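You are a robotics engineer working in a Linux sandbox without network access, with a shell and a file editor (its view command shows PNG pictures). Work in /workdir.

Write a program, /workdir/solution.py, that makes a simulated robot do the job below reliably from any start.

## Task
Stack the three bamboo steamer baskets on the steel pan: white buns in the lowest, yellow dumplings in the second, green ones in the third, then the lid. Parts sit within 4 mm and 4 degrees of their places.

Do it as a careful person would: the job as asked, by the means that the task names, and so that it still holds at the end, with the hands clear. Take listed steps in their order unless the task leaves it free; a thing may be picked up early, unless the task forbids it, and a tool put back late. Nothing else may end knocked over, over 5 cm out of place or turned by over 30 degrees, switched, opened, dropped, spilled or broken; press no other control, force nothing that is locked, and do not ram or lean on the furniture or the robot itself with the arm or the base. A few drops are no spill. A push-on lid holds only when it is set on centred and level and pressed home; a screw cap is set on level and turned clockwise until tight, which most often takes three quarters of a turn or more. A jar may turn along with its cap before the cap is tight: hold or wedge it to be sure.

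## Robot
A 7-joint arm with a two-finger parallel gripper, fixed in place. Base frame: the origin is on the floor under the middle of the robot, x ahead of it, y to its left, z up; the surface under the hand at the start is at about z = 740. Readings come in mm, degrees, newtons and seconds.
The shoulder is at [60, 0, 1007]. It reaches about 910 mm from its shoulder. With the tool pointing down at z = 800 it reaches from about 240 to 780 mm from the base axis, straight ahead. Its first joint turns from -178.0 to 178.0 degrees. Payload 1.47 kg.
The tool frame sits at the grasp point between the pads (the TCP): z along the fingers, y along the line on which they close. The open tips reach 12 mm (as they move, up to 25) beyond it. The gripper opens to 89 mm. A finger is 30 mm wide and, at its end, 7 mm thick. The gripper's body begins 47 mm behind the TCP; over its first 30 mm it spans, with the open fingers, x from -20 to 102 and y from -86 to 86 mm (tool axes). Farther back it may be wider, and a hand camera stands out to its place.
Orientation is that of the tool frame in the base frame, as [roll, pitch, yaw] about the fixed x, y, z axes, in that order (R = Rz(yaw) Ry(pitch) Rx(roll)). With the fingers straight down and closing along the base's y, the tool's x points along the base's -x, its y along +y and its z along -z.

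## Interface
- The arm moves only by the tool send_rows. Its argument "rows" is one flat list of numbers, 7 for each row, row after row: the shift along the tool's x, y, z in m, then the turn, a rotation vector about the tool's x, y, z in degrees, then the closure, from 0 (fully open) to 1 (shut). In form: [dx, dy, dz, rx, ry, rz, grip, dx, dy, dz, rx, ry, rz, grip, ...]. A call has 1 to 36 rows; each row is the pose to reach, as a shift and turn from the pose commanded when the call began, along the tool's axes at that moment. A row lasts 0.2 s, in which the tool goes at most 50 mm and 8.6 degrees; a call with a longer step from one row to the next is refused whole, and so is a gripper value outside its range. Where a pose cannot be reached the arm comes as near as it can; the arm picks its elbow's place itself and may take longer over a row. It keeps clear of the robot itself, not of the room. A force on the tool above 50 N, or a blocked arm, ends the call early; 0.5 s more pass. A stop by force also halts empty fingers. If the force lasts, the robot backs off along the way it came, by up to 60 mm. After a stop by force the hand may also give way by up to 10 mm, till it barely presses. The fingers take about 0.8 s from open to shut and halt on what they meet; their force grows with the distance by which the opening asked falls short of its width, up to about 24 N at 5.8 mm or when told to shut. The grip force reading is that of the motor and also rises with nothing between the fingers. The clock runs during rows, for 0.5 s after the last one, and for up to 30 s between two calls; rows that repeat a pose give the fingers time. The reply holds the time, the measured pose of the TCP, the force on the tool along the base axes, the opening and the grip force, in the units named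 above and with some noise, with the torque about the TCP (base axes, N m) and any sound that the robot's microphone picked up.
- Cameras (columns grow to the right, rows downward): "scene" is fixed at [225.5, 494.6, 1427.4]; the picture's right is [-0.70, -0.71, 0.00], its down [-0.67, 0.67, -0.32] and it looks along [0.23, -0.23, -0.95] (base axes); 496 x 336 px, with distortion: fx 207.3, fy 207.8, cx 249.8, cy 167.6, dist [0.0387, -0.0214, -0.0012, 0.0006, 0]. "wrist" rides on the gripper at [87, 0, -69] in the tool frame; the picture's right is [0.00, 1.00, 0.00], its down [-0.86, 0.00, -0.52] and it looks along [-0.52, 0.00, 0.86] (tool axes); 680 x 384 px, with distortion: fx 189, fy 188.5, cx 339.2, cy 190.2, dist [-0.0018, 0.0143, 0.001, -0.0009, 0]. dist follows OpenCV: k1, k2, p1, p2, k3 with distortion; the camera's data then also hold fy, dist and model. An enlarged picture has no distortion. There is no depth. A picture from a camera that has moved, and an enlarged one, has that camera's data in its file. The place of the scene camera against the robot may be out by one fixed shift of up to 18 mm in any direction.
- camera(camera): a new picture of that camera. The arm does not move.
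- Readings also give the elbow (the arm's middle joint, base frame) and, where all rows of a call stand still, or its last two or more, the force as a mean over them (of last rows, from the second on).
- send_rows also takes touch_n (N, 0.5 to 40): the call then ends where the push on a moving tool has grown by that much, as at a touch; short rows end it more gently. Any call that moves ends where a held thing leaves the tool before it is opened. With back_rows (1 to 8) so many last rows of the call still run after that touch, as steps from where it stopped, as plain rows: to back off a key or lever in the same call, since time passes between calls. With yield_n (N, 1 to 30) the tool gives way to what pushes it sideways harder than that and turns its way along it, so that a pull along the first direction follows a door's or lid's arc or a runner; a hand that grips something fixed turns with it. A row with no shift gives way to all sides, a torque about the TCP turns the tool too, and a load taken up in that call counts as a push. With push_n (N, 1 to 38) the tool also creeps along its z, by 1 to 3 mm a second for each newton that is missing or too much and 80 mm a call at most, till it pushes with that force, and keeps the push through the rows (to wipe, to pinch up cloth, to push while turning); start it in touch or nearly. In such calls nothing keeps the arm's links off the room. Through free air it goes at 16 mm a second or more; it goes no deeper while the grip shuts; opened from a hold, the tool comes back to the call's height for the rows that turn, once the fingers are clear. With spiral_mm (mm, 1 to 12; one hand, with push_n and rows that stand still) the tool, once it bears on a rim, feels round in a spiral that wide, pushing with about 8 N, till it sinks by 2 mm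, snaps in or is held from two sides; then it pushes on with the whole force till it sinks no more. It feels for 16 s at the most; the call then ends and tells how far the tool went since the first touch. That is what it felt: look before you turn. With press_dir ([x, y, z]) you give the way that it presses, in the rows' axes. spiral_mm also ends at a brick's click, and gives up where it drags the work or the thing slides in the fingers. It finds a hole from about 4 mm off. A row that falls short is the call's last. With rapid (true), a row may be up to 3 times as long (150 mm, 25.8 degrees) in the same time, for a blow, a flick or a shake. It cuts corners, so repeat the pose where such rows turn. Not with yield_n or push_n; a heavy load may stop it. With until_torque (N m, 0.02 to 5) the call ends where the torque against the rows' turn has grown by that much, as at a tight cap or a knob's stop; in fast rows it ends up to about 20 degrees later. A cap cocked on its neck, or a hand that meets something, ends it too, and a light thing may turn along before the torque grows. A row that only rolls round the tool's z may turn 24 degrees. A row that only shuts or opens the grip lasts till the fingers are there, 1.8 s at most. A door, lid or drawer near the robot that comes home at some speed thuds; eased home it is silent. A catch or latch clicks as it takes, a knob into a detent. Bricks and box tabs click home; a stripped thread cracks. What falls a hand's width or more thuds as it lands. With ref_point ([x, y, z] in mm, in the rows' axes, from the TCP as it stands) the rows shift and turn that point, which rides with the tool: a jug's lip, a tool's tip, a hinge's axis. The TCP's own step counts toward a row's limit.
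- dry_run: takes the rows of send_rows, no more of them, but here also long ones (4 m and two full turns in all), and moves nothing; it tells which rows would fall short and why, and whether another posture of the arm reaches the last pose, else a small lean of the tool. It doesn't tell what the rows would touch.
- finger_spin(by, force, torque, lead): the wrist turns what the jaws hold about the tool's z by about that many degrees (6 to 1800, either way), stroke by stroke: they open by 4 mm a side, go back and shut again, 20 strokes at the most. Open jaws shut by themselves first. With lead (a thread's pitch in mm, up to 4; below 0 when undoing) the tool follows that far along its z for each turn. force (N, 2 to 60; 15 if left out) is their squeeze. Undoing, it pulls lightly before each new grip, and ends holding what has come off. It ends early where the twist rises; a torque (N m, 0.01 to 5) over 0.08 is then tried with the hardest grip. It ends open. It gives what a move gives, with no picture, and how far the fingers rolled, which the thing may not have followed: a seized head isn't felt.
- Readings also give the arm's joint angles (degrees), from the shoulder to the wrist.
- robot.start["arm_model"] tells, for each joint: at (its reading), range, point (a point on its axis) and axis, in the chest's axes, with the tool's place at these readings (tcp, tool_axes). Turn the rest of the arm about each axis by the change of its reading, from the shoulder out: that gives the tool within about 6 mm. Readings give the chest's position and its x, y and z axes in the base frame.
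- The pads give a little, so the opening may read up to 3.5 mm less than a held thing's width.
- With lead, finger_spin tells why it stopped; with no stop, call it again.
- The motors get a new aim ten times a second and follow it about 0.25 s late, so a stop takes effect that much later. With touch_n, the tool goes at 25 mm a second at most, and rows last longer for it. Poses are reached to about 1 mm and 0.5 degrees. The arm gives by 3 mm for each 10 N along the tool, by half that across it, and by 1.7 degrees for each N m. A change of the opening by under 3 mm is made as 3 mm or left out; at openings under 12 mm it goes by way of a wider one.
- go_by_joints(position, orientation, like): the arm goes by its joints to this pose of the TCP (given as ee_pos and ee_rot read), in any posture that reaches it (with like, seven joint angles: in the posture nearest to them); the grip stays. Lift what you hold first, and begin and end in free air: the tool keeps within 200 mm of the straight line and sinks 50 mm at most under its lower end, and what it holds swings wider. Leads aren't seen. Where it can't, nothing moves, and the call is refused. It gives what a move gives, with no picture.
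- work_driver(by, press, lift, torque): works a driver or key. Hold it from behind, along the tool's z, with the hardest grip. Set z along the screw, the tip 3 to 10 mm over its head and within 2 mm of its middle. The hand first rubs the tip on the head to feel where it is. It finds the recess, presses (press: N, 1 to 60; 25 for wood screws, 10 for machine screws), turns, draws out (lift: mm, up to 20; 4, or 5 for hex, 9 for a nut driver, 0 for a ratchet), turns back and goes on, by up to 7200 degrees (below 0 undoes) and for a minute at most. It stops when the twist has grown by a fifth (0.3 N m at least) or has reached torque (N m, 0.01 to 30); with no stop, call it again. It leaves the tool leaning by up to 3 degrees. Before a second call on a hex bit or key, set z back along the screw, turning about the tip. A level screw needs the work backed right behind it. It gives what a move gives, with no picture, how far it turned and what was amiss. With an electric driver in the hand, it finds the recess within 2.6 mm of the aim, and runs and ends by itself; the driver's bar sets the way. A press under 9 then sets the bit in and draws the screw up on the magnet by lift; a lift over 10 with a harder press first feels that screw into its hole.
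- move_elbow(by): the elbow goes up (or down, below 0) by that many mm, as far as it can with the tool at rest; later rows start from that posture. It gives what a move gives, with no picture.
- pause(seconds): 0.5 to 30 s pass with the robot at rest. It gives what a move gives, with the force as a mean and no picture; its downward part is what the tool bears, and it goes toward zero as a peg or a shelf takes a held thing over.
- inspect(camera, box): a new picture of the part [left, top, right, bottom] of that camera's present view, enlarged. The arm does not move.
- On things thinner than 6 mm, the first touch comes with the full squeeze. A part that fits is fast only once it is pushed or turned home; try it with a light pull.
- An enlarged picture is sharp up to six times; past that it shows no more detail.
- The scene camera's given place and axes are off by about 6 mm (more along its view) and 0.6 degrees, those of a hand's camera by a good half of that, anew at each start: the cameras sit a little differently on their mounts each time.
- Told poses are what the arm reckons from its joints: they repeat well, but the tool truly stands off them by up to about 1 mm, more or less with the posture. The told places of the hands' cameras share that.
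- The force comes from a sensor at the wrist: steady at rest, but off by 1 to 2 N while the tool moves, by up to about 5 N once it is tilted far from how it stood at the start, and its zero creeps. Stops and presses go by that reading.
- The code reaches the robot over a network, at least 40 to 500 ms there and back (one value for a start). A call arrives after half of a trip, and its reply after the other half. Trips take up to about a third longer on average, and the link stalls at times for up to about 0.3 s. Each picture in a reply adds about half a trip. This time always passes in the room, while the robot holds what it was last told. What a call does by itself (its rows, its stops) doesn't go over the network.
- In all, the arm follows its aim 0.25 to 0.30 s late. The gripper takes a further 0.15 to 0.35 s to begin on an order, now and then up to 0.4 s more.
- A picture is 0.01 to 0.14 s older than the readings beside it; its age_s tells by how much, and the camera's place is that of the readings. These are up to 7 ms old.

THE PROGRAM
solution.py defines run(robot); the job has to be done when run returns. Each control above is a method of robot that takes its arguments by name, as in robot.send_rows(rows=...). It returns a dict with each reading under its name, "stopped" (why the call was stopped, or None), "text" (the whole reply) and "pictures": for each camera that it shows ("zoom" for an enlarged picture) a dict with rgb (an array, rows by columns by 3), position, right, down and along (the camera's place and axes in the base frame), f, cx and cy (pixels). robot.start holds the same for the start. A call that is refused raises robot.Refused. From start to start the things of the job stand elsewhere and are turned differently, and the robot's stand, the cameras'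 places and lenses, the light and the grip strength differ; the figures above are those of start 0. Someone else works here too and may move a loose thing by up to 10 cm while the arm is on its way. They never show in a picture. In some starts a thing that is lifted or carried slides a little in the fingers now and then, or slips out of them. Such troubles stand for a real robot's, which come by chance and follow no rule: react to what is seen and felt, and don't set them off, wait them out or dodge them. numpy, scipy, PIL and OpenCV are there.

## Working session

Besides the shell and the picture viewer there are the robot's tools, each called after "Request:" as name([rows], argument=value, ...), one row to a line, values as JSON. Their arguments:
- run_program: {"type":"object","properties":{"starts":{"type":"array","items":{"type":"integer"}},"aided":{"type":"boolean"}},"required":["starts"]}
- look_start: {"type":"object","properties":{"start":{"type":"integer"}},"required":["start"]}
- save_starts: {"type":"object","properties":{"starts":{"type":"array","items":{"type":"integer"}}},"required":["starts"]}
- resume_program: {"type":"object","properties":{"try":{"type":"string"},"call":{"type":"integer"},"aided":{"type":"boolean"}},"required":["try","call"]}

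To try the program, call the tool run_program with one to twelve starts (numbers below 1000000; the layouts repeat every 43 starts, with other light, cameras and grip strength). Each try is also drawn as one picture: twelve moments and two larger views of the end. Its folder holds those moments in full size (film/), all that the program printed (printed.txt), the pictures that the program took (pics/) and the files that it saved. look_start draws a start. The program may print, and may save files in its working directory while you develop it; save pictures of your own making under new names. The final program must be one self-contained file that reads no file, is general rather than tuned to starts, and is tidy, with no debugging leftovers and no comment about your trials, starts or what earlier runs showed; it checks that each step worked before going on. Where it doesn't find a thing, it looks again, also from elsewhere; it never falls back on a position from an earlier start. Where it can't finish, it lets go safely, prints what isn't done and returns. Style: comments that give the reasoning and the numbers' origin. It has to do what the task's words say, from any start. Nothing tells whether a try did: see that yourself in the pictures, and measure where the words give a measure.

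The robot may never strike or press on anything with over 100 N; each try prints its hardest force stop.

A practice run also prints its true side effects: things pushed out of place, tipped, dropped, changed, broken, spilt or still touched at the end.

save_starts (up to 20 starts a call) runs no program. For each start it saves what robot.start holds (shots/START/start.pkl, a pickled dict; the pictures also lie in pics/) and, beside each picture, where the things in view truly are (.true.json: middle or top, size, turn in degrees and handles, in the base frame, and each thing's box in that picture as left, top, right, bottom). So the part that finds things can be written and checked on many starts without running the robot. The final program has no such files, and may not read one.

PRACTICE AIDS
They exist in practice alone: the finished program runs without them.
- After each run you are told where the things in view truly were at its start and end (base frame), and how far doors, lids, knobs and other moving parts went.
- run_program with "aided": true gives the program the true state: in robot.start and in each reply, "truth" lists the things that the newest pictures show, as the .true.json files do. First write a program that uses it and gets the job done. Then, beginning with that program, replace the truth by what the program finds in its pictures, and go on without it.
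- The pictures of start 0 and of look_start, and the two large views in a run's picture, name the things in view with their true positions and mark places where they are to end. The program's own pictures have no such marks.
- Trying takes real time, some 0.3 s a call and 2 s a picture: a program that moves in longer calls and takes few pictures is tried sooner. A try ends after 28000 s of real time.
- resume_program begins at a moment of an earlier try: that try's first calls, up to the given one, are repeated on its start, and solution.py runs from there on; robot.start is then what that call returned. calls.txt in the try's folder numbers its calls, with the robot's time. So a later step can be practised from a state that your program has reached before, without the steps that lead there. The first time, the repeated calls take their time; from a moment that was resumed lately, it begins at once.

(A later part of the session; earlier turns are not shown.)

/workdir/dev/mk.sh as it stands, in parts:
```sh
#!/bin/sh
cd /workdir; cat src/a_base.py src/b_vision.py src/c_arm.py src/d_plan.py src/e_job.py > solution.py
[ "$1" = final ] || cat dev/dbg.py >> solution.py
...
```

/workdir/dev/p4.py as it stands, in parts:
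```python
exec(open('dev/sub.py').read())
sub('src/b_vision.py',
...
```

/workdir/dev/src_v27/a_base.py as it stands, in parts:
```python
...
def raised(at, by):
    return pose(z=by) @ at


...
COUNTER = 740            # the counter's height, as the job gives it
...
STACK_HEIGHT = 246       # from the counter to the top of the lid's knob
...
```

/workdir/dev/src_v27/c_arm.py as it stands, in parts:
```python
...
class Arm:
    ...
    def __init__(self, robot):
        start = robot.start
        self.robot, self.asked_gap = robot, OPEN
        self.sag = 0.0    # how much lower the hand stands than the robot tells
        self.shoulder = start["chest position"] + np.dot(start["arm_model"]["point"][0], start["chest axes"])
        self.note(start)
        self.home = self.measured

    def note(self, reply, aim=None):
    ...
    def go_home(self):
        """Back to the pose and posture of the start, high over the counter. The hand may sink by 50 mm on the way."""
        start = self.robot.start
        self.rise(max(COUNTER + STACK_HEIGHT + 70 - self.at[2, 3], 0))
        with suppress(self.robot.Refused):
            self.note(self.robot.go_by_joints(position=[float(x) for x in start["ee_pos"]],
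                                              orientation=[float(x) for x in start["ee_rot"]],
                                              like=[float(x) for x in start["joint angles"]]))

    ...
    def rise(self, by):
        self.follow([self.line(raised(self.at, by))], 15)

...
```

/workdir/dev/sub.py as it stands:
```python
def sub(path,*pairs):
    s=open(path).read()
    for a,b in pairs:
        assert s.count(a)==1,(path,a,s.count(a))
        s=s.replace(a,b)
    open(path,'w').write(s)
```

```bash
cd /workdir; sed -n 311,600p src/e_job.py; cat dev/dbg.py; cat dev/e25.py
```

```text
                pan = self.room.stack[0]
                self.look_down(moved(pan.at, np.array([[0, -90, PAN.height]]))[0], self.CLOSE + 50)
                yaw = yaw_of(with_heading(self.view(pan.at[:3, 3], 140), PAN, pan.at))
                pan.at = pan.at @ pose(yaw=wrap(yaw - yaw_of(pan.at), 180))
                self.choose_overlook()
                return
        raise Trouble("the stack is not to be seen")

    def review(self, kind):
        """Look down on the stack and note the things of this step that rest on it."""
        self.room.on_top = self.room.on_top if kind in FOODS else self.room.on_top[:1]
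        for _ in range(3):
            self.look_from(self.overlook)
            view = self.view(self.rim(), 125, past_stack=False)
            if kind not in FOODS:
                for at in find(view, kind, self.seat(kind)[:3, 3], 20):
                    at = raised(fit(view, kind, at, RAISED, (4, 2.5)), -self.height_error)
                    self.room.on_top = [Thing(kind, with_heading(view, kind, at))]
                    return
            offset = self.stack_offset(view)
            if offset is not None:
                self.shift_stack(offset)
                top = self.room.stack[-1]
                self.height_error = (fit(view, top.kind, top.at, RAISED, (4, 2.5)) - top.at)[2, 3]
                self.room.on_top = self.contents(view, kind) if kind in FOODS else []
                return
            self.recover_stack()
        raise Trouble("the top of the stack does not show clearly")

    def contents(self, view, kind):
        """The food in the top basket, upright or not."""
        seat = self.seat(kind)
        things = [Thing(kind, at) for at in find(view, kind, seat[:3, 3], 45) if apart(at, seat) < 55]
        for spot in patches(view, kind, seat[:3, 3], 45):
            if apart(pose(*spot), seat) < 55 and all(np.linalg.norm((spot - t.middle())[:2]) > 18 for t in things):
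                things += filter(None, [self.examine(kind, spot)])
        return things

    def miss(self, thing, place):
        """How far a thing is from a place, as a share of the 4 mm and 4 degrees allowed."""
        kind, seat = thing.kind, self.seat(thing.kind)
        own = pose(*kind.spread * unit(place), place + 90 * (kind is GREEN))
        # It has to sit right both on the part under it and over the pan.
        aside = max(apart(thing.at, pose(*part.at[:3, 3], yaw_of(seat)) @ own)
                    for part in (self.room.stack[0], self.room.stack[-1]))
        turn = abs(wrap(yaw_of(thing.at) - yaw_of(seat @ own), kind.period)) if kind.period else 0
        return max(aside, abs(thing.at[2, 3] - seat[2, 3]), turn) / 4

    def do_step(self, kind):
        """Bring things of a kind to the stack, and put right those that sit badly, until all its places are filled."""
        tries, self.tried, self.dismissed = len(kind.places) + self.SPARE_TRIES, [], []
        for attempt in range(tries + 1):
            try:
                self.review(kind)
                # Until the tries run short, a margin is kept for the camera's error and for what goes on a basket.
                allowed = 1 if attempt >= tries - 3 else 0.6 if kind is BASKET else 0.8
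                free = [p for p in kind.places if all(self.miss(thing, p) > allowed for thing in self.room.on_top)]
                astray = [t for t in self.room.on_top if all(self.miss(t, p) > allowed for p in kind.places)]
                if not free:
                    if kind not in FOODS:
                        part = self.room.on_top.pop()
                        self.room.stack.append(Thing(kind, pose(*part.at[:2, 3], self.seat(kind)[2, 3], yaw_of(part.at))))
                    self.room.on_top = []
                    return
                if attempt < tries:
                    self.bring(max(astray, key=Thing.toppled) if astray else self.fetch(kind), free)
            except Again as why:
                print(f"{kind.name}: {why}; trying again")
                self.let_go()
        raise Trouble(f"the {kind.name} does not get into its place")

    # ------------------------------------------------ taking and putting

    def staging(self, kind, hands):
        """Where the hand waits before it goes down. A basket or the lid would hide the stack, so it stays back."""
        if kind in FOODS:
            return raised(hands, BASKET.height - BASKET_FLOOR + self.HOVER)
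        back = np.broadcast_to(np.eye(4), hands.shape).copy()
        back[..., :3, 3] = -50 * unit(yaw_of(hands)) + (0, 0, NEST + self.HOVER)
        return back @ hands

    def putting_costs(self, kind, places, ways, without=None):
        """The settings at these places, and the cost of each setting (rows) in each way of holding (columns)."""
        own, cost = settings(kind, places)
        hands = (self.seat(kind) @ own)[:, None] @ ways
        via = self.staging(kind, hands)
        over = raised(hands, max((via - hands)[..., 2, 3].max(), self.retreat(kind)))
        return own, cost[:, None] + self.room.awkwardness(hands, kind.width + kind.slack[-1], (via, over), without)

    def retreat(self, kind):
        """How far the open hand has to rise to be clear of a thing on the stack."""
        return (BASKET.height - BASKET_FLOOR if kind in FOODS else kind.height) - kind.tips + 7

    def repeats(self, hands):
        """A cost for grips like those already made in this step."""
        return sum(8 * (np.linalg.norm((hands - earlier) @ (80, 0, 0, 1), axis=-1) < 15) for earlier in self.tried)

    def upright_grip(self, thing, places):
        """The grip that suits both where a thing stands and the places, if any, that it may go to."""
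        kind, room = thing.kind, self.room
        ways, cost = grips(kind)
        # In a basket there is little room, so the hand may come down off centre and draw the food in as it closes.
        cramped = kind in FOODS and room.holder(thing.at) is not None
        yaw, aside = every([0] if kind.period else np.arange(0, 360, 15), (-3, -1.5, 0, 1.5, 3) if cramped else [0])
        approaches = (pose(yaw=yaw) @ pose(y=aside))[:, None] @ ways
        hands = thing.at @ approaches
        lift = (BASKET.height - BASKET_FLOOR if cramped else kind.height) - kind.tips + self.HOVER
        cost = cost + (aside[:, None] / 1.5) ** 2 + self.repeats(hands)
        if places:
            cost += self.putting_costs(kind, places, ways, thing)[1].min(0)
        total = np.array([cost + room.awkwardness(hands, kind.width + slack, [raised(hands, lift)], thing) + 1.5 * i
                          for i, slack in enumerate(kind.slack)])
        opening, turn, way = np.unravel_index(total.argmin(), total.shape)
        return Grip(thing, total.min(), approaches[turn, way], ways[way], kind.width, kind.slack[opening], lift)

    def best_grip(self, thing, places=()):
        if not thing.toppled():
            return self.upright_grip(thing, places)
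        floor, options = self.room.floor(pose(*thing.middle())), []
        for hands, width, cost in lying_grips(thing):
            for i, slack in enumerate(thing.kind.slack):
                total = cost + self.room.leaning_costs(hands, width + slack, floor, thing) + self.repeats(hands) + 1.5 * i
                way = np.linalg.inv(thing.at) @ hands[total.argmin()]
                options.append(Grip(thing, total.min(), way, way, width, slack, 60))
        return min(options, key=lambda grip: grip.cost)

    def bring(self, thing, places):
        """Move a thing to one of these places. If it is toppled or wedged in, deal with that instead."""
        room, grip = self.room, self.best_grip(thing, places)
        if thing.kind in FOODS and room.blocked(grip):
            others = [self.best_grip(other) for other in room.loose + room.on_top if other.kind in FOODS
                      and 0 < np.linalg.norm(other.middle() - thing.middle()) < 70]
            grip = min([other for other in others if not room.blocked(other)] or [grip], key=lambda other: other.cost)
        if not grip.cost < 150:
            raise Trouble(f"there is no way to grip the {thing.kind.name}")
        self.take(grip)
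        if grip.thing is thing and not thing.toppled():
            self.put(places)
        else:
            print(f"Standing a {grip.thing.kind.name} on a free spot first.")
            self.set_aside()

    def take(self, grip):
        thing, kind, arm = grip.thing, grip.thing.kind, self.arm
        hand = thing.at @ grip.approach
        self.tried.append(hand)
        arm.asked_gap = grip.width + grip.slack
        if thing.toppled():
            # Whatever comes of this grip, it will have to be looked at anew.
            self.room.forget(thing)
        self.travel(raised(hand, grip.lift))
        if thing in self.room.loose:
            # A last look, from the posture of the grip: someone may have moved it while the arm was on its way.
            at = refind(self.view(thing.middle(), kind.radius + 25), kind, thing.at)
            if at is None or apart(at, thing.at) > 6 or abs(wrap(yaw_of(at) - yaw_of(thing.at))) > 8:
                raise Again("it is no longer where it was")
            hand = at @ grip.approach
            self.travel(raised(hand, grip.lift))
        if arm.feel_down(hand) > 2.5:
            raise Again("the fingers met something on the way down")
        if kind in FOODS:
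            gripped = arm.pinch(kind.hold + grip.width - kind.width, kind.squeeze)
        else:
            arm.grip(kind.hold)
            gripped = abs(arm.gap - kind.width) < 3.5
        if not gripped:
            arm.grip(grip.width + kind.slack[-1])
            raise Again("the fingers did not close on it")
        self.room.forget(thing)
        # The fingers centre the thing between them; in the other directions it stays where it was.
        drift = (np.linalg.inv(arm.measured) @ hand)[:3, 3] * (1, 0, 1)
        self.held, self.origin, self.width = Thing(kind, pose(*drift) @ np.linalg.inv(grip.way)), arm.at, grip.width

    def set_aside(self):
        """Put the held food on a free spot, on the tray if there is room, and as nearly upright as the grip allows."""
        kind, room, arm = self.held.kind, self.room, self.arm
        spots, cost = room.open_spots(self.middle_of(TRAY))
        cost += 5 * (spots[:, 2, 3] == COUNTER) + np.abs(apart(spots, pose(*arm.shoulder)) - 520) / 60
        which, twist = every(np.argsort(cost)[:10], np.arange(-120, 121, 30))
        frames, options = spots[which] @ pose(yaw=twist), []
        for lean in LEANS:
            hands, tilt = roll_upright(self.held, self.width, lean)
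            # To roll, it is pressed down so far that it slides in the pads; else it is let go just over the floor.
            hands = pose(*-hands[:, :2, 3].mean(0) * (len(hands) > 1), -2 if len(hands) > 1 else 1) @ hands
            total = cost[which] + len(hands) / 2 + (tilt / 13) ** 2
            for hand in hands[[0, -1]]:
                total += room.leaning_costs(frames @ hand, self.width + kind.slack[-1], frames[:, 2, 3] - 1.5)
                total += np.maximum(kind.radius + 8 - room.clearance(moved(frames @ hand, self.held.middle()[None]), None), 0)
            options.append((total.min(), frames[total.argmin()] @ hands))
        total, hands = min(options, key=lambda option: option[0])
        if not total < 150:
            raise Again("there is no free spot for it")
        self.travel(raised(hands[0], 45))
        arm.feel_down(hands[0])
        arm.send(np.concatenate([hands, hands[-1:]]))
        point = np.r_[moved(arm.measured, self.held.middle()[None])[0, :2], COUNTER]
        self.release()
        self.scan(point, True)

    def check_hold(self):
        """Make sure that the thing is still in the hand, and measure how a basket or the lid hangs in it."""
        kind, hand = self.held.kind, self.arm.measured
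        at = hand @ self.held.at
        view = self.eyes.view(Thing(kind, at).middle() if kind in FOODS else None, 50)
        if not (has_colour(view, Thing(kind, at)) if kind in FOODS else abs(self.arm.gap - kind.width) < 3.5):
            self.held = None
            raise Again("it is not in the fingers")
        # A tilt is hard to see from here, so it is assumed only if a plain shift does not explain the picture.
        for free, least in () if kind in FOODS else ((SLID, 0.8), (SWUNG, 0.65)):
            fits = [fit(view, kind, raised(at, -slid), free, frame=hand) for slid in (0, 4, 8)]
            shares = [agreement(view, kind, now) for now in fits]
            if max(shares) > least:
                self.held.at = np.linalg.inv(hand) @ fits[np.argmax(shares)]
                return

    def put(self, places):
        """Set the held thing down in the best of these places."""
        kind, arm = self.held.kind, self.arm
        for _ in range(4):
            own, cost = self.putting_costs(kind, places, np.linalg.inv(self.held.at)[None])
            if not cost.min() < 150:
                raise Again("its place cannot be reached in this grip")
            place = self.seat(kind) @ own[cost.argmin()]
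            planned = place @ np.linalg.inv(self.held.at)
            self.travel(self.staging(kind, planned))
            self.check_hold()
            offset = self.stack_offset(self.view(self.rim(), 95, past_stack=False))
            if offset is None:
                raise Again("the stack is no longer where it was")
            # A small offset is the arm's own in this posture. A larger one means that the stack has moved.
            if np.linalg.norm(offset) > 3:
                self.shift_stack(offset)
            hand = pose(*offset) @ place @ np.linalg.inv(self.held.at)
            if apart(hand, planned) < 6:
                break
        arm.follow([arm.line(raised(hand, self.staging(kind, hand)[2, 3] - hand[2, 3]))], 15)
        # Food is let go just over the slats. A basket or the lid goes down until it bears.
        if arm.feel_down(hand, 0 if kind in FOODS else 3) > 14:
            raise Again("it met something on the way down")
        self.room.on_top.append(Thing(kind, arm.measured @ self.held.at))
        self.release()

    def release(self):
        kind, self.held = self.held.kind, None
        self.arm.grip(self.width + kind.slack[-1])
        self.arm.rise(self.retreat(kind))

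    def let_go(self):
        """Get the hand empty and free: what it holds goes back to where it was taken from."""
        try:
            if self.held:
                self.check_hold()
                self.travel(raised(self.origin, 60))
                self.arm.feel_down(self.origin)
        except Again as why:
            print(f"Putting it back: {why}")
        with suppress(Again):
            if self.held:
                thing = Thing(self.held.kind, self.arm.measured @ self.held.at)
                if thing.at[2, 3] < COUNTER + 10 and not thing.toppled():
                    self.room.add(thing)
                self.release()
            else:
                self.arm.rise(50)


def run(robot):
    job = Job(robot)
    try:
        job.build()
        print("Done: the steamer is stacked and closed.")
    except (Trouble, Again, robot.Refused) as why:
        print(f"Stopped: {why}. Not done: {', '.join(kind.name for kind in job.steps)}.")
        with suppress(robot.Refused):
            job.let_go()


# ---- development only
import pickle, time, traceback
np.set_printoptions(precision=1, suppress=True, linewidth=200)
NAMES = {PAN: 'pan', BASKET: 'basket', LID: 'lid', BUN: 'bun', YELLOW: 'open', GREEN: 'cres', TRAY: 'tray'}
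LOG = []; JOINTS = []; TRUTH = [None]; NCALL = [0]; TRACE = []
class Proxy:
    def __init__(s, r): s._r = r; s.start = r.start; s.Refused = r.Refused; TRUTH[0] = r.start.get('truth')
    def __getattr__(s, n):
        f = getattr(s._r, n)
        def g(**k):
            r = f(**k); NCALL[0] += 1
            if r.get('truth') is not None: TRUTH[0] = r['truth']; watch(r['truth'])
            if 'joint angles' in r: JOINTS.append((NCALL[0], *r['joint angles'], *r['ee_pos']))
            if r.get('stopped') and 'as much as' not in r['stopped']: say('STOP', r['stopped'], r.get('force'), r.get('finger_gap'))
            if n == 'send_rows' and any(w in r['text'] for w in ('short', 'sound', 'heard', 'thud')): say('TEXT', r['text'].replace('\n', ' | ')[:600])
            return r
        return g
SEEN = []
def watch(T):
    j = JOB[0]
    for t in T:
        if not any(n in t['name'] for n in NAMES.values()): continue
        c = np.array(t['centre'])
        if j and j.held and NAMES[j.held.kind] in t['name'] and np.linalg.norm(c - moved(j.arm.measured @ j.held.at, np.array([[0, 0, j.held.kind.height / 2]]))[0]) < 40: continue
        if j and j.held and NAMES[j.held.kind] in t['name'] and c[2] > 775 and np.linalg.norm(c[:2] - j.room.stack[0].at[:2, 3]) > 200: continue
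        if any(u['name'] == t['name'] and np.linalg.norm(c - u['centre']) < 4 and abs(u['tilt'] - t['tilt']) < 5 for u in SEEN): continue
        SEEN.append(t)
        if NCALL[0] > 3 and not (j.held and NAMES[j.held.kind] in t['name']) and (not j.room.stack or t['tilt'] > 2 or np.linalg.norm(c[:2] - j.room.stack[0].at[:2, 3]) > 45 or 'pan' in t['name']): say('NEW', t['name'], t['centre'], 'yaw', t['yaw'], 'tilt', t['tilt'])
def say(*a): TRACE.append(' '.join(str(x) for x in (NCALL[0],) + a))
def err(kind, at):
    T = [t for t in TRUTH[0] or [] if NAMES[kind] in t['name']]
    if not T: return ''
    c = moved(at, np.array([[0, 0, kind.height / 2]]))[0]
    t = min(T, key=lambda t: np.linalg.norm(c - t['centre']))
    return 'err %s yaw %.1f tilt %.1f/%s' % (c - t['centre'], wrap(yaw_of(at) - t['yaw'], kind.period) if kind.period else 0, tilt_of(at), t['tilt'])
def hook(cls, name, before=None, after=None):
    f = getattr(cls, name)
    def g(s, *a, **k):
        if before: before(s, *a, **k)
        r = f(s, *a, **k)
        if after: after(s, r, *a, **k)
        return r
    setattr(cls, name, g)
def rel(s, t):
    k = t.kind; p = min(k.places, key=lambda p: s.miss(t, p)); q = numbers(np.linalg.inv(s.seat(k) @ pose(*k.spread * unit(p), p)) @ t.at)
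    return 'rad %.1f tan %.1f dz %.1f turn %.1f pan %.1f' % (*q[:3], wrap(q[3] - 90 * (k is GREEN), k.period) if k.period else 0, apart(s.seat(k), s.room.stack[0].at))
hook(Job, 'stack_offset', after=lambda s, r, v: say('  offset', r, 'raised', (fit(v, s.room.stack[-1].kind, s.room.stack[-1].at, RAISED) - s.room.stack[-1].at)[:3, 3]) if s.held else None)
def hn(arm): q = numbers(arm.measured); return '%s tw %.0f st %.0f' % (q, arm.twist(arm.measured), arm.stretch(arm.measured))
hook(Eyes, 'view', after=lambda s, v, *a, **k: LOG.append(dict(call=NCALL[0], pic=v.picture, hand=s.arm.measured, gap=s.arm.gap, cast=s.cast, mount=s.mount, rigid=True, truth=TRUTH[0], args=a, held=JOB[0].held and (NAMES[JOB[0].held.kind], JOB[0].held.at), who=[f.name for f in traceback.extract_stack()[-6:-2]])))
hook(Eyes, 'calibrate', after=lambda s, r, si, d: say('cal', [len(x[2]) for x in si], 'miss %.2f' % r, numbers(np.linalg.inv(s.told_mount) @ s.mount).round(2).tolist(), 'cast', (s.cast * 100)))
hook(Job, 'scan', after=lambda s, r, p, f: say('scan', p, [(NAMES[t.kind], *t.at[:2, 3].round().astype(int).tolist()) for t in s.room.loose]))
hook(Job, 'fetch', after=lambda s, t, k: say('fetch', NAMES[k], numbers(t.at)[:4], err(k, t.at)))
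hook(Job, 'review', after=lambda s, r, k: say('review', NAMES[k], 'top', err(s.room.stack[-1].kind, s.room.stack[-1].at), *['\n     miss %s %.1f %s %s' % (NAMES[k], 4 * min(s.miss(t, p) for p in k.places), rel(s, t), err(k, t.at)) for t in s.room.on_top]))
hook(Arm, 'pinch', after=lambda s, r, g, f: say('  pinch', r, 'asked %.1f' % s.asked_gap, s.gap, s.reply['grasp_force']))
hook(Job, 'check_hold', after=lambda s, r: say('hold', s.arm.gap, s.arm.reply['grasp_force'], err(s.held.kind, s.arm.measured @ s.held.at)))
hook(Arm, 'feel_down', after=lambda s, r, g, f=0: say('  down short %.1f' % r, 'touch' if s.reply['stopped'] else '', s.reply['force'], hn(s), 'xy %.1f' % apart(s.measured, g)))
hook(Job, 'examine', after=lambda s, t, k, p: say('examine', p, t and (t.middle(), err(k, t.at))))
hook(Job, 'take', before=lambda s, g: say('grip cost %.1f' % g.cost, 'BLOCKED' * bool(s.room.blocked(g))), after=lambda s, r, g: say('took', NAMES[g.thing.kind], hn(s.arm), 'gap', s.arm.gap, 'F', s.arm.reply['grasp_force'], 'width %.1f' % g.width))
hook(Arm, 'go_home', after=lambda s, r: say('HOME', s.reply['joint angles'], s.reply['ee_pos']))
hook(Job, 'release', before=lambda s: say('  release tilt %.0f' % tilt_of(s.arm.measured @ s.held.at), err(s.held.kind, s.arm.measured @ s.held.at)) if traceback.extract_stack()[-3].name == 'set_aside' else None)
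JOB = [None]
hook(Job, 'build', before=lambda s: JOB.__setitem__(0, s))
_run = run; _print = print
def print(*a): say('PRINT', *a); _print(NCALL[0], *a)
def run(robot):
    t0 = time.time(); c0 = time.process_time()
    try: _run(Proxy(robot))
    except Exception: print(traceback.format_exc())
    finally:
        _print('calls', NCALL[0], 'pics', len(LOG), 'real %.0f cpu %.0f' % (time.time() - t0, time.process_time() - c0))
        open('trace.txt', 'w').write('\n'.join(TRACE) + '\n'); pickle.dump(LOG, open('log.pkl', 'wb')); np.save('joints.npy', np.array(JOINTS))

# experiment: the first put of each kind of food drops it tilted over a chosen place
_put = Job.put; DROPPED = []
def put(s, places):
    kind = s.held.kind
    if kind not in FOODS or DROPPED.count(kind) >= 1 or len(s.room.on_top) != WHEN(s, kind): return _put(s, places)
    DROPPED.append(kind); arm = s.arm
    rng = np.random.default_rng(int(abs(s.robot.start['ee_pos'][0]) * 10) + FOODS.index(kind))
    where = rng.integers(3)
    if where == 2: spot = s.rim() + 15 * unit(rng.uniform(0, 360)); up = 35
    elif where == 0: spot = s.origin[:3, 3] * (1, 1, 0) + (0, 0, 744); up = 75
    else:
        spots, cost = s.room.open_spots(s.room.stack[0].at[:3, 3] / 2 + s.middle_of(TRAY) / 2); cost += 100 * (spots[:, 2, 3] > COUNTER)
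        spot = spots[cost.argmin(), :3, 3]; up = 75
    lean, roll = (rng.uniform(45, 65), 0) if kind is not GREEN else (rng.uniform(0, 20), rng.choice([-1, 1]) * rng.uniform(42, 50))
    lean += numbers(s.origin)[4] * (kind is not GREEN)
    h = pose(yaw=arm.heading(pose(*spot)) + rng.uniform(-20, 20), lean=min(lean, 58), roll=roll); h[:3, 3] = spot + (0, 0, up + 10 * (kind is GREEN)) - h[:3, :3] @ s.held.at[:3, 3]
    say('DROP', kind.name, ('tray', 'counter', 'basket')[where], spot)
    s.travel(h); s.held = None; arm.grip(70); arm.rise(30)
    raise Again('dropped on purpose')
def WHEN(s, kind): return (int(abs(s.robot.start['ee_pos'][1]) * 10) + FOODS.index(kind)) % 3
Job.put = put
```

```bash
cd /workdir; cat dev/sub.py; python3 - <<'E'
exec(open('dev/sub.py').read())
sub('src/c_arm.py',
('''        self.home = self.measured
''','''        # A move by the joints may sink by 50 mm, and has to clear the whole stack even so.
        self.home = raised(self.measured, max(COUNTER + STACK_HEIGHT + 70 - self.measured[2, 3], 0))
'''),
('''        """Back to the pose and posture of the start, high over the counter. The hand may sink by 50 mm on the way."""
        start = self.robot.start
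        self.rise(max(COUNTER + STACK_HEIGHT + 70 - self.at[2, 3], 0))
''','''        """Back to the posture of the start, high over the counter."""
        start = self.robot.start
        self.rise(max(self.home[2, 3] - self.at[2, 3], 0))
'''),
('''position=[float(x) for x in start["ee_pos"]],''','''position=self.home[:3, 3].tolist(),'''))
E
sh dev/mk.sh; cat dev/t21.py; cat dev/grips.sh
```

```text
def sub(path,*pairs):
    s=open(path).read()
    for a,b in pairs:
        assert s.count(a)==1,(path,a,s.count(a))
        s=s.replace(a,b)
    open(path,'w').write(s)
1755 solution.py
import re,glob,sys,numpy as np
np.set_printoptions(precision=1,suppress=True,linewidth=200)
# first placements: the miss that the review reports, turned into the hand's frame
ALL={}
for d in sorted(sum([glob.glob(f'runs/{a}*') for a in sys.argv[1:]],[])):
    lines=open(d+'/trace.txt').read().split('\n'); out={}; prev=[]; state=None
    for i,l in enumerate(lines):
        f=l.replace('[',' ').replace(']',' ').split()
        if len(f)>2 and f[1]=='took': kind=f[2]; fresh=float(f[5])<800; state='took'; lean=float(f[7])
        elif len(f)>2 and f[1]=='down' and state=='took':
            n=re.findall(r'\[([^\]]*)\]',l)[1].split(); hand=np.array(n,float); state='put'
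        elif len(f)>2 and f[1]=='PRINT': state=None
        elif len(f)>2 and f[1]=='review':
            cur=[]
            for m in lines[i+1:i+6]:
                if not m.startswith('     miss'): break
                g=m.split(); cur.append((float(g[4]),float(g[6]),float(g[10])))
            if state=='put' and fresh and kind in('bun','open','cres') and cur:
                new=max(cur,key=lambda c:min([np.hypot(c[0]-p[0],c[1]-p[1]) for p in prev] or [0]))
                out.setdefault(kind,[]).append((hand,new,lean))
            prev=cur; state=None
    pan=[l for l in lines if 'fetch pan' in l][0].replace('[',' ').replace(']',' ').split(); P=np.array(pan[3:5],float); s=d[5:]
    for k,v in out.items():
        s+='  '+k
        for hand,new,lean in v:
            places={'bun':(-90,30,150),'cres':(-90,30,150),'open':(-67.5,22.5,112.5,202.5)}[k]; a=np.degrees(np.arctan2(*(hand[:2]-P)[::-1])); a=min([p-7 for p in places],key=lambda p:abs((p-a+180)%360-180))
            e=(new[0]+1j*new[1])*np.exp(1j*np.radians(a-hand[3])); s+=' %.1f,%.1f'%(e.real,e.imag); ALL.setdefault(k,[]).append((e.real,e.imag,new[0],new[1],new[2],abs(e)))
    print(s)
for k,v in ALL.items(): v=np.array(v); print(k,len(v),'x y rad tan turn dist: mean',v.mean(0),'sd',v.std(0),'>3.2:',(v[:,5]>3.2).sum())
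for d in "$@"; do echo "== $d"; grep -E "pinch|took|^[0-9]+ hold|not in the f|STOP" $d/trace.txt | tr -d '[]' | awk '/pinch/{a=$5; next} /took/{if($3!="basket"&&$3!="lid"){printf "\n%s %s z%.1f lean%.0f roll%.0f a%s g%s", $1,$3,$6,$8,$9,a,$15; p=1}else p=0; next} /hold/{if(p)printf " ok(%s %s %s tilt %s)",$6,$7,$8,$12; next} /STOP/{printf " STOP@%s",$1; next} {printf " LOST"}'; echo; done
```

Request:
run_program(starts=[38,39,40,41,2,7,13,16], aided=true)

```text
start 38: the program ran to its end; ended at 1010 s after 482 calls; force stops 0; side effects: none; picture: runs/055_start38/film.png
truly, at the start (base frame, mm): steel steamer pan middle [383.0, 489.0, 767.0], turned -7.0 degrees; bamboo basket middle [374.0, 238.0, 768.0], turned -48.0 degrees; pork bun middle [157.0, 762.0, 759.0], turned -41.0 degrees; pork bun middle [263.0, 698.0, 759.0], turned -29.0 degrees; pork bun middle [188.0, 693.0, 759.0], turned -17.0 degrees; bamboo basket middle [521.0, 358.0, 768.0], turned -20.0 degrees; open dumpling middle [116.0, 694.0, 760.0], turned -41.0 degrees; open dumpling middle [222.0, 629.0, 760.0], turned -29.0 degrees; open dumpling middle [80.0, 639.0, 760.0], turned -17.0 degrees; open dumpling middle [150.0, 630.0, 760.0], turned -5.0 degrees; bamboo basket middle [550.0, 176.0, 768.0], turned 8.0 degrees; crescent dumpling middle [176.0, 568.0, 758.0], turned -41.0 degrees; crescent dumpling middle [61.0, 570.0, 758.0], turned -29.0 degrees; crescent dumpling middle [132.0, 523.0, 758.0], turned -17.0 degrees; woven steamer lid middle [236.0, 363.0, 766.0], turned 140.0 degrees; blue dim sum tray middle [156.0, 640.0, 746.0], turned -31.0 degrees
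truly, at the end (base frame, mm): steel steamer pan middle [383.0, 489.0, 767.0], turned -7.0 degrees; woven steamer lid middle [383.0, 490.0, 959.0], turned 172.0 degrees; dim sum leaflet middle [588.0, 649.0, 873.0], turned -46.0 degrees; blue dim sum tray middle [156.0, 640.0, 746.0], turned -31.0 degrees
168 basket: it is no longer where it was; trying again
354 green dumpling: it is not in the fingers; trying again
375 green dumpling: it is not in the fingers; trying again
395 green dumpling: it is not in the fingers; trying again
416 green dumpling: it is not in the fingers; trying again
436 green dumpling: it is not in the fingers; trying again
482 Done: the steamer is stacked and closed.
calls 482 pics 129 real 435 cpu 27

start 39: the program ran to its end; ended at 34 s after 22 calls; force stops 0; side effects: none; picture: runs/055_start39/film.png
truly, at the start (base frame, mm): steel steamer pan middle [419.0, 454.0, 767.0], turned -7.0 degrees; bamboo basket middle [444.0, 179.0, 768.0], turned -49.0 degrees; pork bun middle [248.0, 710.0, 759.0], turned -51.0 degrees; pork bun middle [341.0, 628.0, 759.0], turned -39.0 degrees; pork bun middle [266.0, 637.0, 759.0], turned -27.0 degrees; bamboo basket middle [556.0, 323.0, 768.0], turned -20.0 degrees; open dumpling middle [195.0, 650.0, 760.0], turned -51.0 degrees; open dumpling middle [289.0, 568.0, 760.0], turned -39.0 degrees; open dumpling middle [151.0, 602.0, 760.0], turned -27.0 degrees; open dumpling middle [218.0, 581.0, 760.0], turned -15.0 degrees; bamboo basket middle [616.0, 86.0, 768.0], turned 22.0 degrees; crescent dumpling middle [233.0, 516.0, 758.0], turned -51.0 degrees; crescent dumpling middle [120.0, 538.0, 758.0], turned -39.0 degrees; crescent dumpling middle [181.0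, 479.0, 758.0], turned -27.0 degrees; woven steamer lid middle [284.0, 328.0, 766.0], turned 131.0 degrees; red gift box right front ear middle [-117.0, 685.0, 741.0], turned to -0.0 degrees (shut 90.0, open 0.0)
truly, at the end (base frame, mm): steel steamer pan middle [419.0, 454.0, 767.0], turned -7.0 degrees; bamboo basket middle [444.0, 179.0, 768.0], turned -49.0 degrees; pork bun middle [248.0, 710.0, 759.0], turned -51.0 degrees; pork bun middle [341.0, 628.0, 759.0], turned -39.0 degrees; pork bun middle [266.0, 637.0, 759.0], turned -27.0 degrees; bamboo basket middle [556.0, 323.0, 768.0], turned -20.0 degrees; open dumpling middle [195.0, 650.0, 760.0], turned -51.0 degrees; open dumpling middle [289.0, 568.0, 760.0], turned -39.0 degrees; open dumpling middle [151.0, 602.0, 760.0], turned -27.0 degrees; open dumpling middle [218.0, 581.0, 760.0], turned -15.0 degrees; bamboo basket middle [616.0, 86.0, 768.0], turned 22.0 degrees; crescent dumpling middle [233.0, 516.0, 758.0], turned -51.0 degrees; crescent dumpling middle [120.0, 538.0, 758.0], turned -39.0 degrees; crescent dumpling middle [181.0, 479.0, 758.0], turned -27.0 degrees; woven steamer lid middle [284.0, 328.0, 766.0], turned 131.0 degrees; red gift box right front ear middle [-117.0, 685.0, 741.0], turned to -0.0 degrees (shut 90.0, open 0.0)
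truly, parts that move: red gift box right front ear turns from 90 (shut) to 0 (open) degrees: -0 at the start, -0 to -0 on the way, -0 at the end; red gift box right inner wall turns from 90 (shut) to 0 (open) degrees: 0 at the start, 0 to 0 on the way, 0 at the end
21 Stopped: no pan is to be seen. Not done: basket, white bun, basket, yellow dumpling, basket, green dumpling, lid.
calls 22 pics 14 real 29 cpu 8

start 40: the program ran to its end; ended at 740 s after 363 calls; force stops 0; side effects: none; picture: runs/055_start40/film.png
truly, at the start (base frame, mm): steel steamer pan middle [454.0, 348.0, 767.0], turned -7.0 degrees; bamboo basket middle [443.0, 84.0, 768.0], turned -49.0 degrees; pork bun middle [245.0, 584.0, 759.0], turned -39.0 degrees; pork bun middle [354.0, 524.0, 759.0], turned -27.0 degrees; pork bun middle [279.0, 517.0, 759.0], turned -15.0 degrees; bamboo basket middle [592.0, 217.0, 768.0], turned -20.0 degrees; open dumpling middle [207.0, 514.0, 760.0], turned -39.0 degrees; open dumpling middle [315.0, 454.0, 760.0], turned -27.0 degrees; open dumpling middle [173.0, 458.0, 760.0], turned -15.0 degrees; open dumpling middle [243.0, 452.0, 760.0], turned -3.0 degrees; bamboo basket middle [704.0, 40.0, 768.0], turned -34.0 degrees; crescent dumpling middle [272.0, 391.0, 758.0], turned -39.0 degrees; crescent dumpling middle [156.0, 388.0, 758.0], turned -27.0 degrees; crescent dumpling middle [229.0, 344.0, 758.0], turned -15.0 degrees; woven steamer lid middle [316.0, 213.0, 766.0], turned 133.0 degrees; red gift box right front ear middle [-82.0, 579.0, 741.0], turned to -0.0 degrees (shut 90.0, open 0.0)
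truly, at the end (base frame, mm): steel steamer pan middle [454.0, 348.0, 767.0], turned -7.0 degrees; bamboo basket middle [456.0, 350.0, 912.0], turned -8.0 degrees; bamboo basket middle [454.0, 348.0, 863.0], turned -6.0 degrees; bamboo basket middle [454.0, 349.0, 814.0], turned -7.0 degrees; woven steamer lid middle [456.0, 350.0, 959.0], turned 173.0 degrees; blue dim sum tray middle [249.0, 462.0, 746.0], turned -29.0 degrees; dim sum leaflet middle [565.0, 563.0, 873.0], turned -44.0 degrees
truly, parts that move: red gift box right front ear turns from 90 (shut) to 0 (open) degrees: -0 at the start, -0 to -0 on the way, -0 at the end
363 Done: the steamer is stacked and closed.
calls 363 pics 98 real 355 cpu 23

start 41: the program ran to its end; ended at 729 s after 342 calls; force stops 0; side effects: none; picture: runs/055_start41/film.png
truly, at the start (base frame, mm): steel steamer pan middle [525.0, 419.0, 767.0], turned -7.0 degrees; bamboo basket middle [528.0, 175.0, 768.0], turned -45.0 degrees; pork bun middle [368.0, 662.0, 759.0], turned -66.0 degrees; pork bun middle [438.0, 559.0, 759.0], turned -54.0 degrees; pork bun middle [368.0, 587.0, 759.0], turned -42.0 degrees; bamboo basket middle [663.0, 288.0, 768.0], turned -20.0 degrees; open dumpling middle [302.0, 617.0, 760.0], turned -66.0 degrees; open dumpling middle [372.0, 514.0, 760.0], turned -54.0 degrees; open dumpling middle [247.0, 582.0, 760.0], turned -42.0 degrees; open dumpling middle [306.0, 545.0, 760.0], turned -30.0 degrees; bamboo basket middle [702.0, 103.0, 768.0], turned 6.0 degrees; crescent dumpling middle [305.0, 478.0, 758.0], turned -66.0 degrees; crescent dumpling middle [201.0, 528.0, 758.0], turned -54.0 degrees; crescent dumpling middle [245.0, 455.0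, 758.0], turned -42.0 degrees; woven steamer lid middle [385.0, 297.0, 766.0], turned 128.0 degrees
truly, at the end (base frame, mm): steel steamer pan middle [525.0, 419.0, 767.0], turned -7.0 degrees; bamboo basket middle [524.0, 420.0, 912.0], turned -8.0 degrees; bamboo basket middle [525.0, 418.0, 814.0], turned -7.0 degrees; bamboo basket middle [524.0, 419.0, 863.0], turned -8.0 degrees; woven steamer lid middle [525.0, 420.0, 959.0], turned 172.0 degrees; dim sum leaflet middle [685.0, 606.0, 873.0], turned -41.0 degrees; blue dim sum tray middle [316.0, 552.0, 746.0], turned -56.0 degrees
172 yellow dumpling: it is no longer where it was; trying again
342 Done: the steamer is stacked and closed.
calls 342 pics 99 real 345 cpu 24

start 2: the program ran to its end; ended at 688 s after 375 calls; force stops 0; side effects: none; picture: runs/055_start2/film.png
truly, at the start (base frame, mm): steel steamer pan middle [454.0, 419.0, 767.0], turned -7.0 degrees; bamboo basket middle [457.0, 175.0, 768.0], turned -45.0 degrees; pork bun middle [239.0, 683.0, 759.0], turned -42.0 degrees; pork bun middle [344.0, 618.0, 759.0], turned -30.0 degrees; pork bun middle [269.0, 614.0, 759.0], turned -18.0 degrees; bamboo basket middle [592.0, 288.0, 768.0], turned -20.0 degrees; open dumpling middle [197.0, 615.0, 760.0], turned -42.0 degrees; open dumpling middle [302.0, 550.0, 760.0], turned -30.0 degrees; open dumpling middle [161.0, 561.0, 760.0], turned -18.0 degrees; open dumpling middle [230.0, 551.0, 760.0], turned -6.0 degrees; bamboo basket middle [637.0, 116.0, 768.0], turned 10.0 degrees; crescent dumpling middle [256.0, 489.0, 758.0], turned -42.0 degrees; crescent dumpling middle [141.0, 492.0, 758.0], turned -30.0 degrees; crescent dumpling middle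 [211.0, 444.0, 758.0], turned -18.0 degrees; woven steamer lid middle [316.0, 300.0, 766.0], turned 135.0 degrees; blue dim sum tray middle [236.0, 561.0, 746.0], turned -32.0 degrees
truly, at the end (base frame, mm): steel steamer pan middle [454.0, 419.0, 767.0], turned -7.0 degrees; bamboo basket middle [454.0, 419.0, 912.0], turned -7.0 degrees; bamboo basket middle [454.0, 419.0, 814.0], turned -7.0 degrees; bamboo basket middle [455.0, 420.0, 863.0], turned -7.0 degrees; woven steamer lid middle [455.0, 420.0, 959.0], turned 173.0 degrees; dim sum leaflet middle [608.0, 615.0, 873.0], turned -48.0 degrees; blue dim sum tray middle [236.0, 561.0, 746.0], turned -32.0 degrees
375 Done: the steamer is stacked and closed.
calls 375 pics 99 real 344 cpu 24

start 7: the program ran to its end; ended at 888 s after 361 calls; force stops 0; side effects: none; picture: runs/055_start7/film.png
truly, at the start (base frame, mm): steel steamer pan middle [489.0, 313.0, 767.0], turned -7.0 degrees; bamboo basket middle [512.0, 76.0, 768.0], turned -44.0 degrees; pork bun middle [265.0, 547.0, 759.0], turned -55.0 degrees; pork bun middle [353.0, 460.0, 759.0], turned -43.0 degrees; pork bun middle [279.0, 473.0, 759.0], turned -31.0 degrees; bamboo basket middle [663.0, 175.0, 768.0], turned -144.0 degrees; open dumpling middle [209.0, 491.0, 760.0], turned -55.0 degrees; open dumpling middle [296.0, 403.0, 760.0], turned -43.0 degrees; open dumpling middle [161.0, 446.0, 760.0], turned -31.0 degrees; open dumpling middle [226.0, 421.0, 760.0], turned -19.0 degrees; bamboo basket middle [655.0, -70.0, 768.0], turned -42.0 degrees; crescent dumpling middle [238.0, 354.0, 758.0], turned -55.0 degrees; crescent dumpling middle [126.0, 384.0, 758.0], turned -43.0 degrees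; crescent dumpling middle [184.0, 321.0, 758.0], turned -31.0 degrees; woven steamer lid middle [313.0, 223.0, 766.0], turned 134.0 degrees
truly, at the end (base frame, mm): steel steamer pan middle [489.0, 313.0, 767.0], turned -7.0 degrees; bamboo basket middle [490.0, 314.0, 912.0], turned -6.0 degrees; bamboo basket middle [489.0, 313.0, 814.0], turned 174.0 degrees; bamboo basket middle [489.0, 313.0, 863.0], turned -6.0 degrees; woven steamer lid middle [490.0, 313.0, 959.0], turned -7.0 degrees; blue dim sum tray middle [235.0, 429.0, 746.0], turned -45.0 degrees; dim sum leaflet middle [741.0, 399.0, 873.0], turned -47.0 degrees
85 white bun: it is no longer where it was; trying again
334 lid: it is no longer where it was; trying again
341 lid: it is no longer where it was; trying again
361 Done: the steamer is stacked and closed.
calls 361 pics 105 real 387 cpu 26

start 13: the program ran to its end; ended at 727 s after 328 calls; force stops 0; side effects: none; picture: runs/055_start13/film.png
truly, at the start (base frame, mm): steel steamer pan middle [525.0, 419.0, 767.0], turned -7.0 degrees; bamboo basket middle [542.0, 151.0, 768.0], turned -47.0 degrees; pork bun middle [364.0, 636.0, 759.0], turned -61.0 degrees; pork bun middle [442.0, 540.0, 759.0], turned -49.0 degrees; pork bun middle [370.0, 561.0, 759.0], turned -37.0 degrees; bamboo basket middle [663.0, 288.0, 768.0], turned -20.0 degrees; open dumpling middle [302.0, 586.0, 760.0], turned -61.0 degrees; open dumpling middle [380.0, 490.0, 760.0], turned -49.0 degrees; open dumpling middle [250.0, 546.0, 760.0], turned -37.0 degrees; open dumpling middle [313.0, 514.0, 760.0], turned -25.0 degrees; bamboo basket middle [702.0, 45.0, 768.0], turned 17.0 degrees; crescent dumpling middle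 [317.0, 447.0, 758.0], turned -61.0 degrees; crescent dumpling middle [209.0, 488.0, 758.0], turned -49.0 degrees; crescent dumpling middle [259.0, 419.0, 758.0], turned -37.0 degrees; woven steamer lid middle [386.0, 285.0, 766.0], turned 134.0 degrees; red gift box right front ear middle [-11.0, 650.0, 741.0], turned to -0.0 degrees (shut 90.0, open 0.0)
truly, at the end (base frame, mm): steel steamer pan middle [525.0, 419.0, 767.0], turned -7.0 degrees; bamboo basket middle [524.0, 420.0, 912.0], turned -7.0 degrees; bamboo basket middle [525.0, 418.0, 814.0], turned -6.0 degrees; bamboo basket middle [524.0, 419.0, 863.0], turned -8.0 degrees; woven steamer lid middle [525.0, 419.0, 959.0], turned 173.0 degrees; blue dim sum tray middle [322.0, 522.0, 746.0], turned -51.0 degrees; dim sum leaflet middle [635.0, 647.0, 873.0], turned -44.0 degrees
truly, parts that move: red gift box right front ear turns from 90 (shut) to 0 (open) degrees: -0 at the start, -0 to -0 on the way, -0 at the end
328 Done: the steamer is stacked and closed.
calls 328 pics 92 real 343 cpu 21

start 16: the program ran to its end; ended at 768 s after 358 calls; force stops 0; side effects: none; picture: runs/055_start16/film.png
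truly, at the start (base frame, mm): steel steamer pan middle [525.0, 489.0, 767.0], turned -7.0 degrees; bamboo basket middle [523.0, 224.0, 768.0], turned -37.0 degrees; pork bun middle [293.0, 750.0, 759.0], turned -42.0 degrees; pork bun middle [399.0, 685.0, 759.0], turned -30.0 degrees; pork bun middle [323.0, 680.0, 759.0], turned -18.0 degrees; bamboo basket middle [678.0, 363.0, 768.0], turned -32.0 degrees; open dumpling middle [251.0, 681.0, 760.0], turned -42.0 degrees; open dumpling middle [357.0, 616.0, 760.0], turned -30.0 degrees; open dumpling middle [215.0, 627.0, 760.0], turned -18.0 degrees; open dumpling middle [285.0, 617.0, 760.0], turned -6.0 degrees; bamboo basket middle [755.0, 172.0, 768.0], turned 115.0 degrees; crescent dumpling middle [311.0, 555.0, 758.0], turned -42.0 degrees; crescent dumpling middle [195.0, 558.0, 758.0], turned -30.0 degrees; crescent dumpling middle [266.0, 510.0, 758.0], turned -18.0 degrees; woven steamer lid middle [382.0, 365.0, 766.0], turned 137.0 degrees; blue dim sum tray middle [291.0, 628.0, 746.0], turned -32.0 degrees
truly, at the end (base frame, mm): steel steamer pan middle [484.0, 496.0, 767.0], turned -7.0 degrees; bamboo basket middle [483.0, 495.0, 912.0], turned -7.0 degrees; bamboo basket middle [484.0, 496.0, 814.0], turned -6.0 degrees; bamboo basket middle [485.0, 496.0, 863.0], turned 172.0 degrees; woven steamer lid middle [484.0, 496.0, 959.0], turned 173.0 degrees; blue dim sum tray middle [291.0, 628.0, 746.0], turned -32.0 degrees; dim sum leaflet middle [744.0, 614.0, 873.0], turned -43.0 degrees
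358 Done: the steamer is stacked and closed.
calls 358 pics 94 real 348 cpu 21
```

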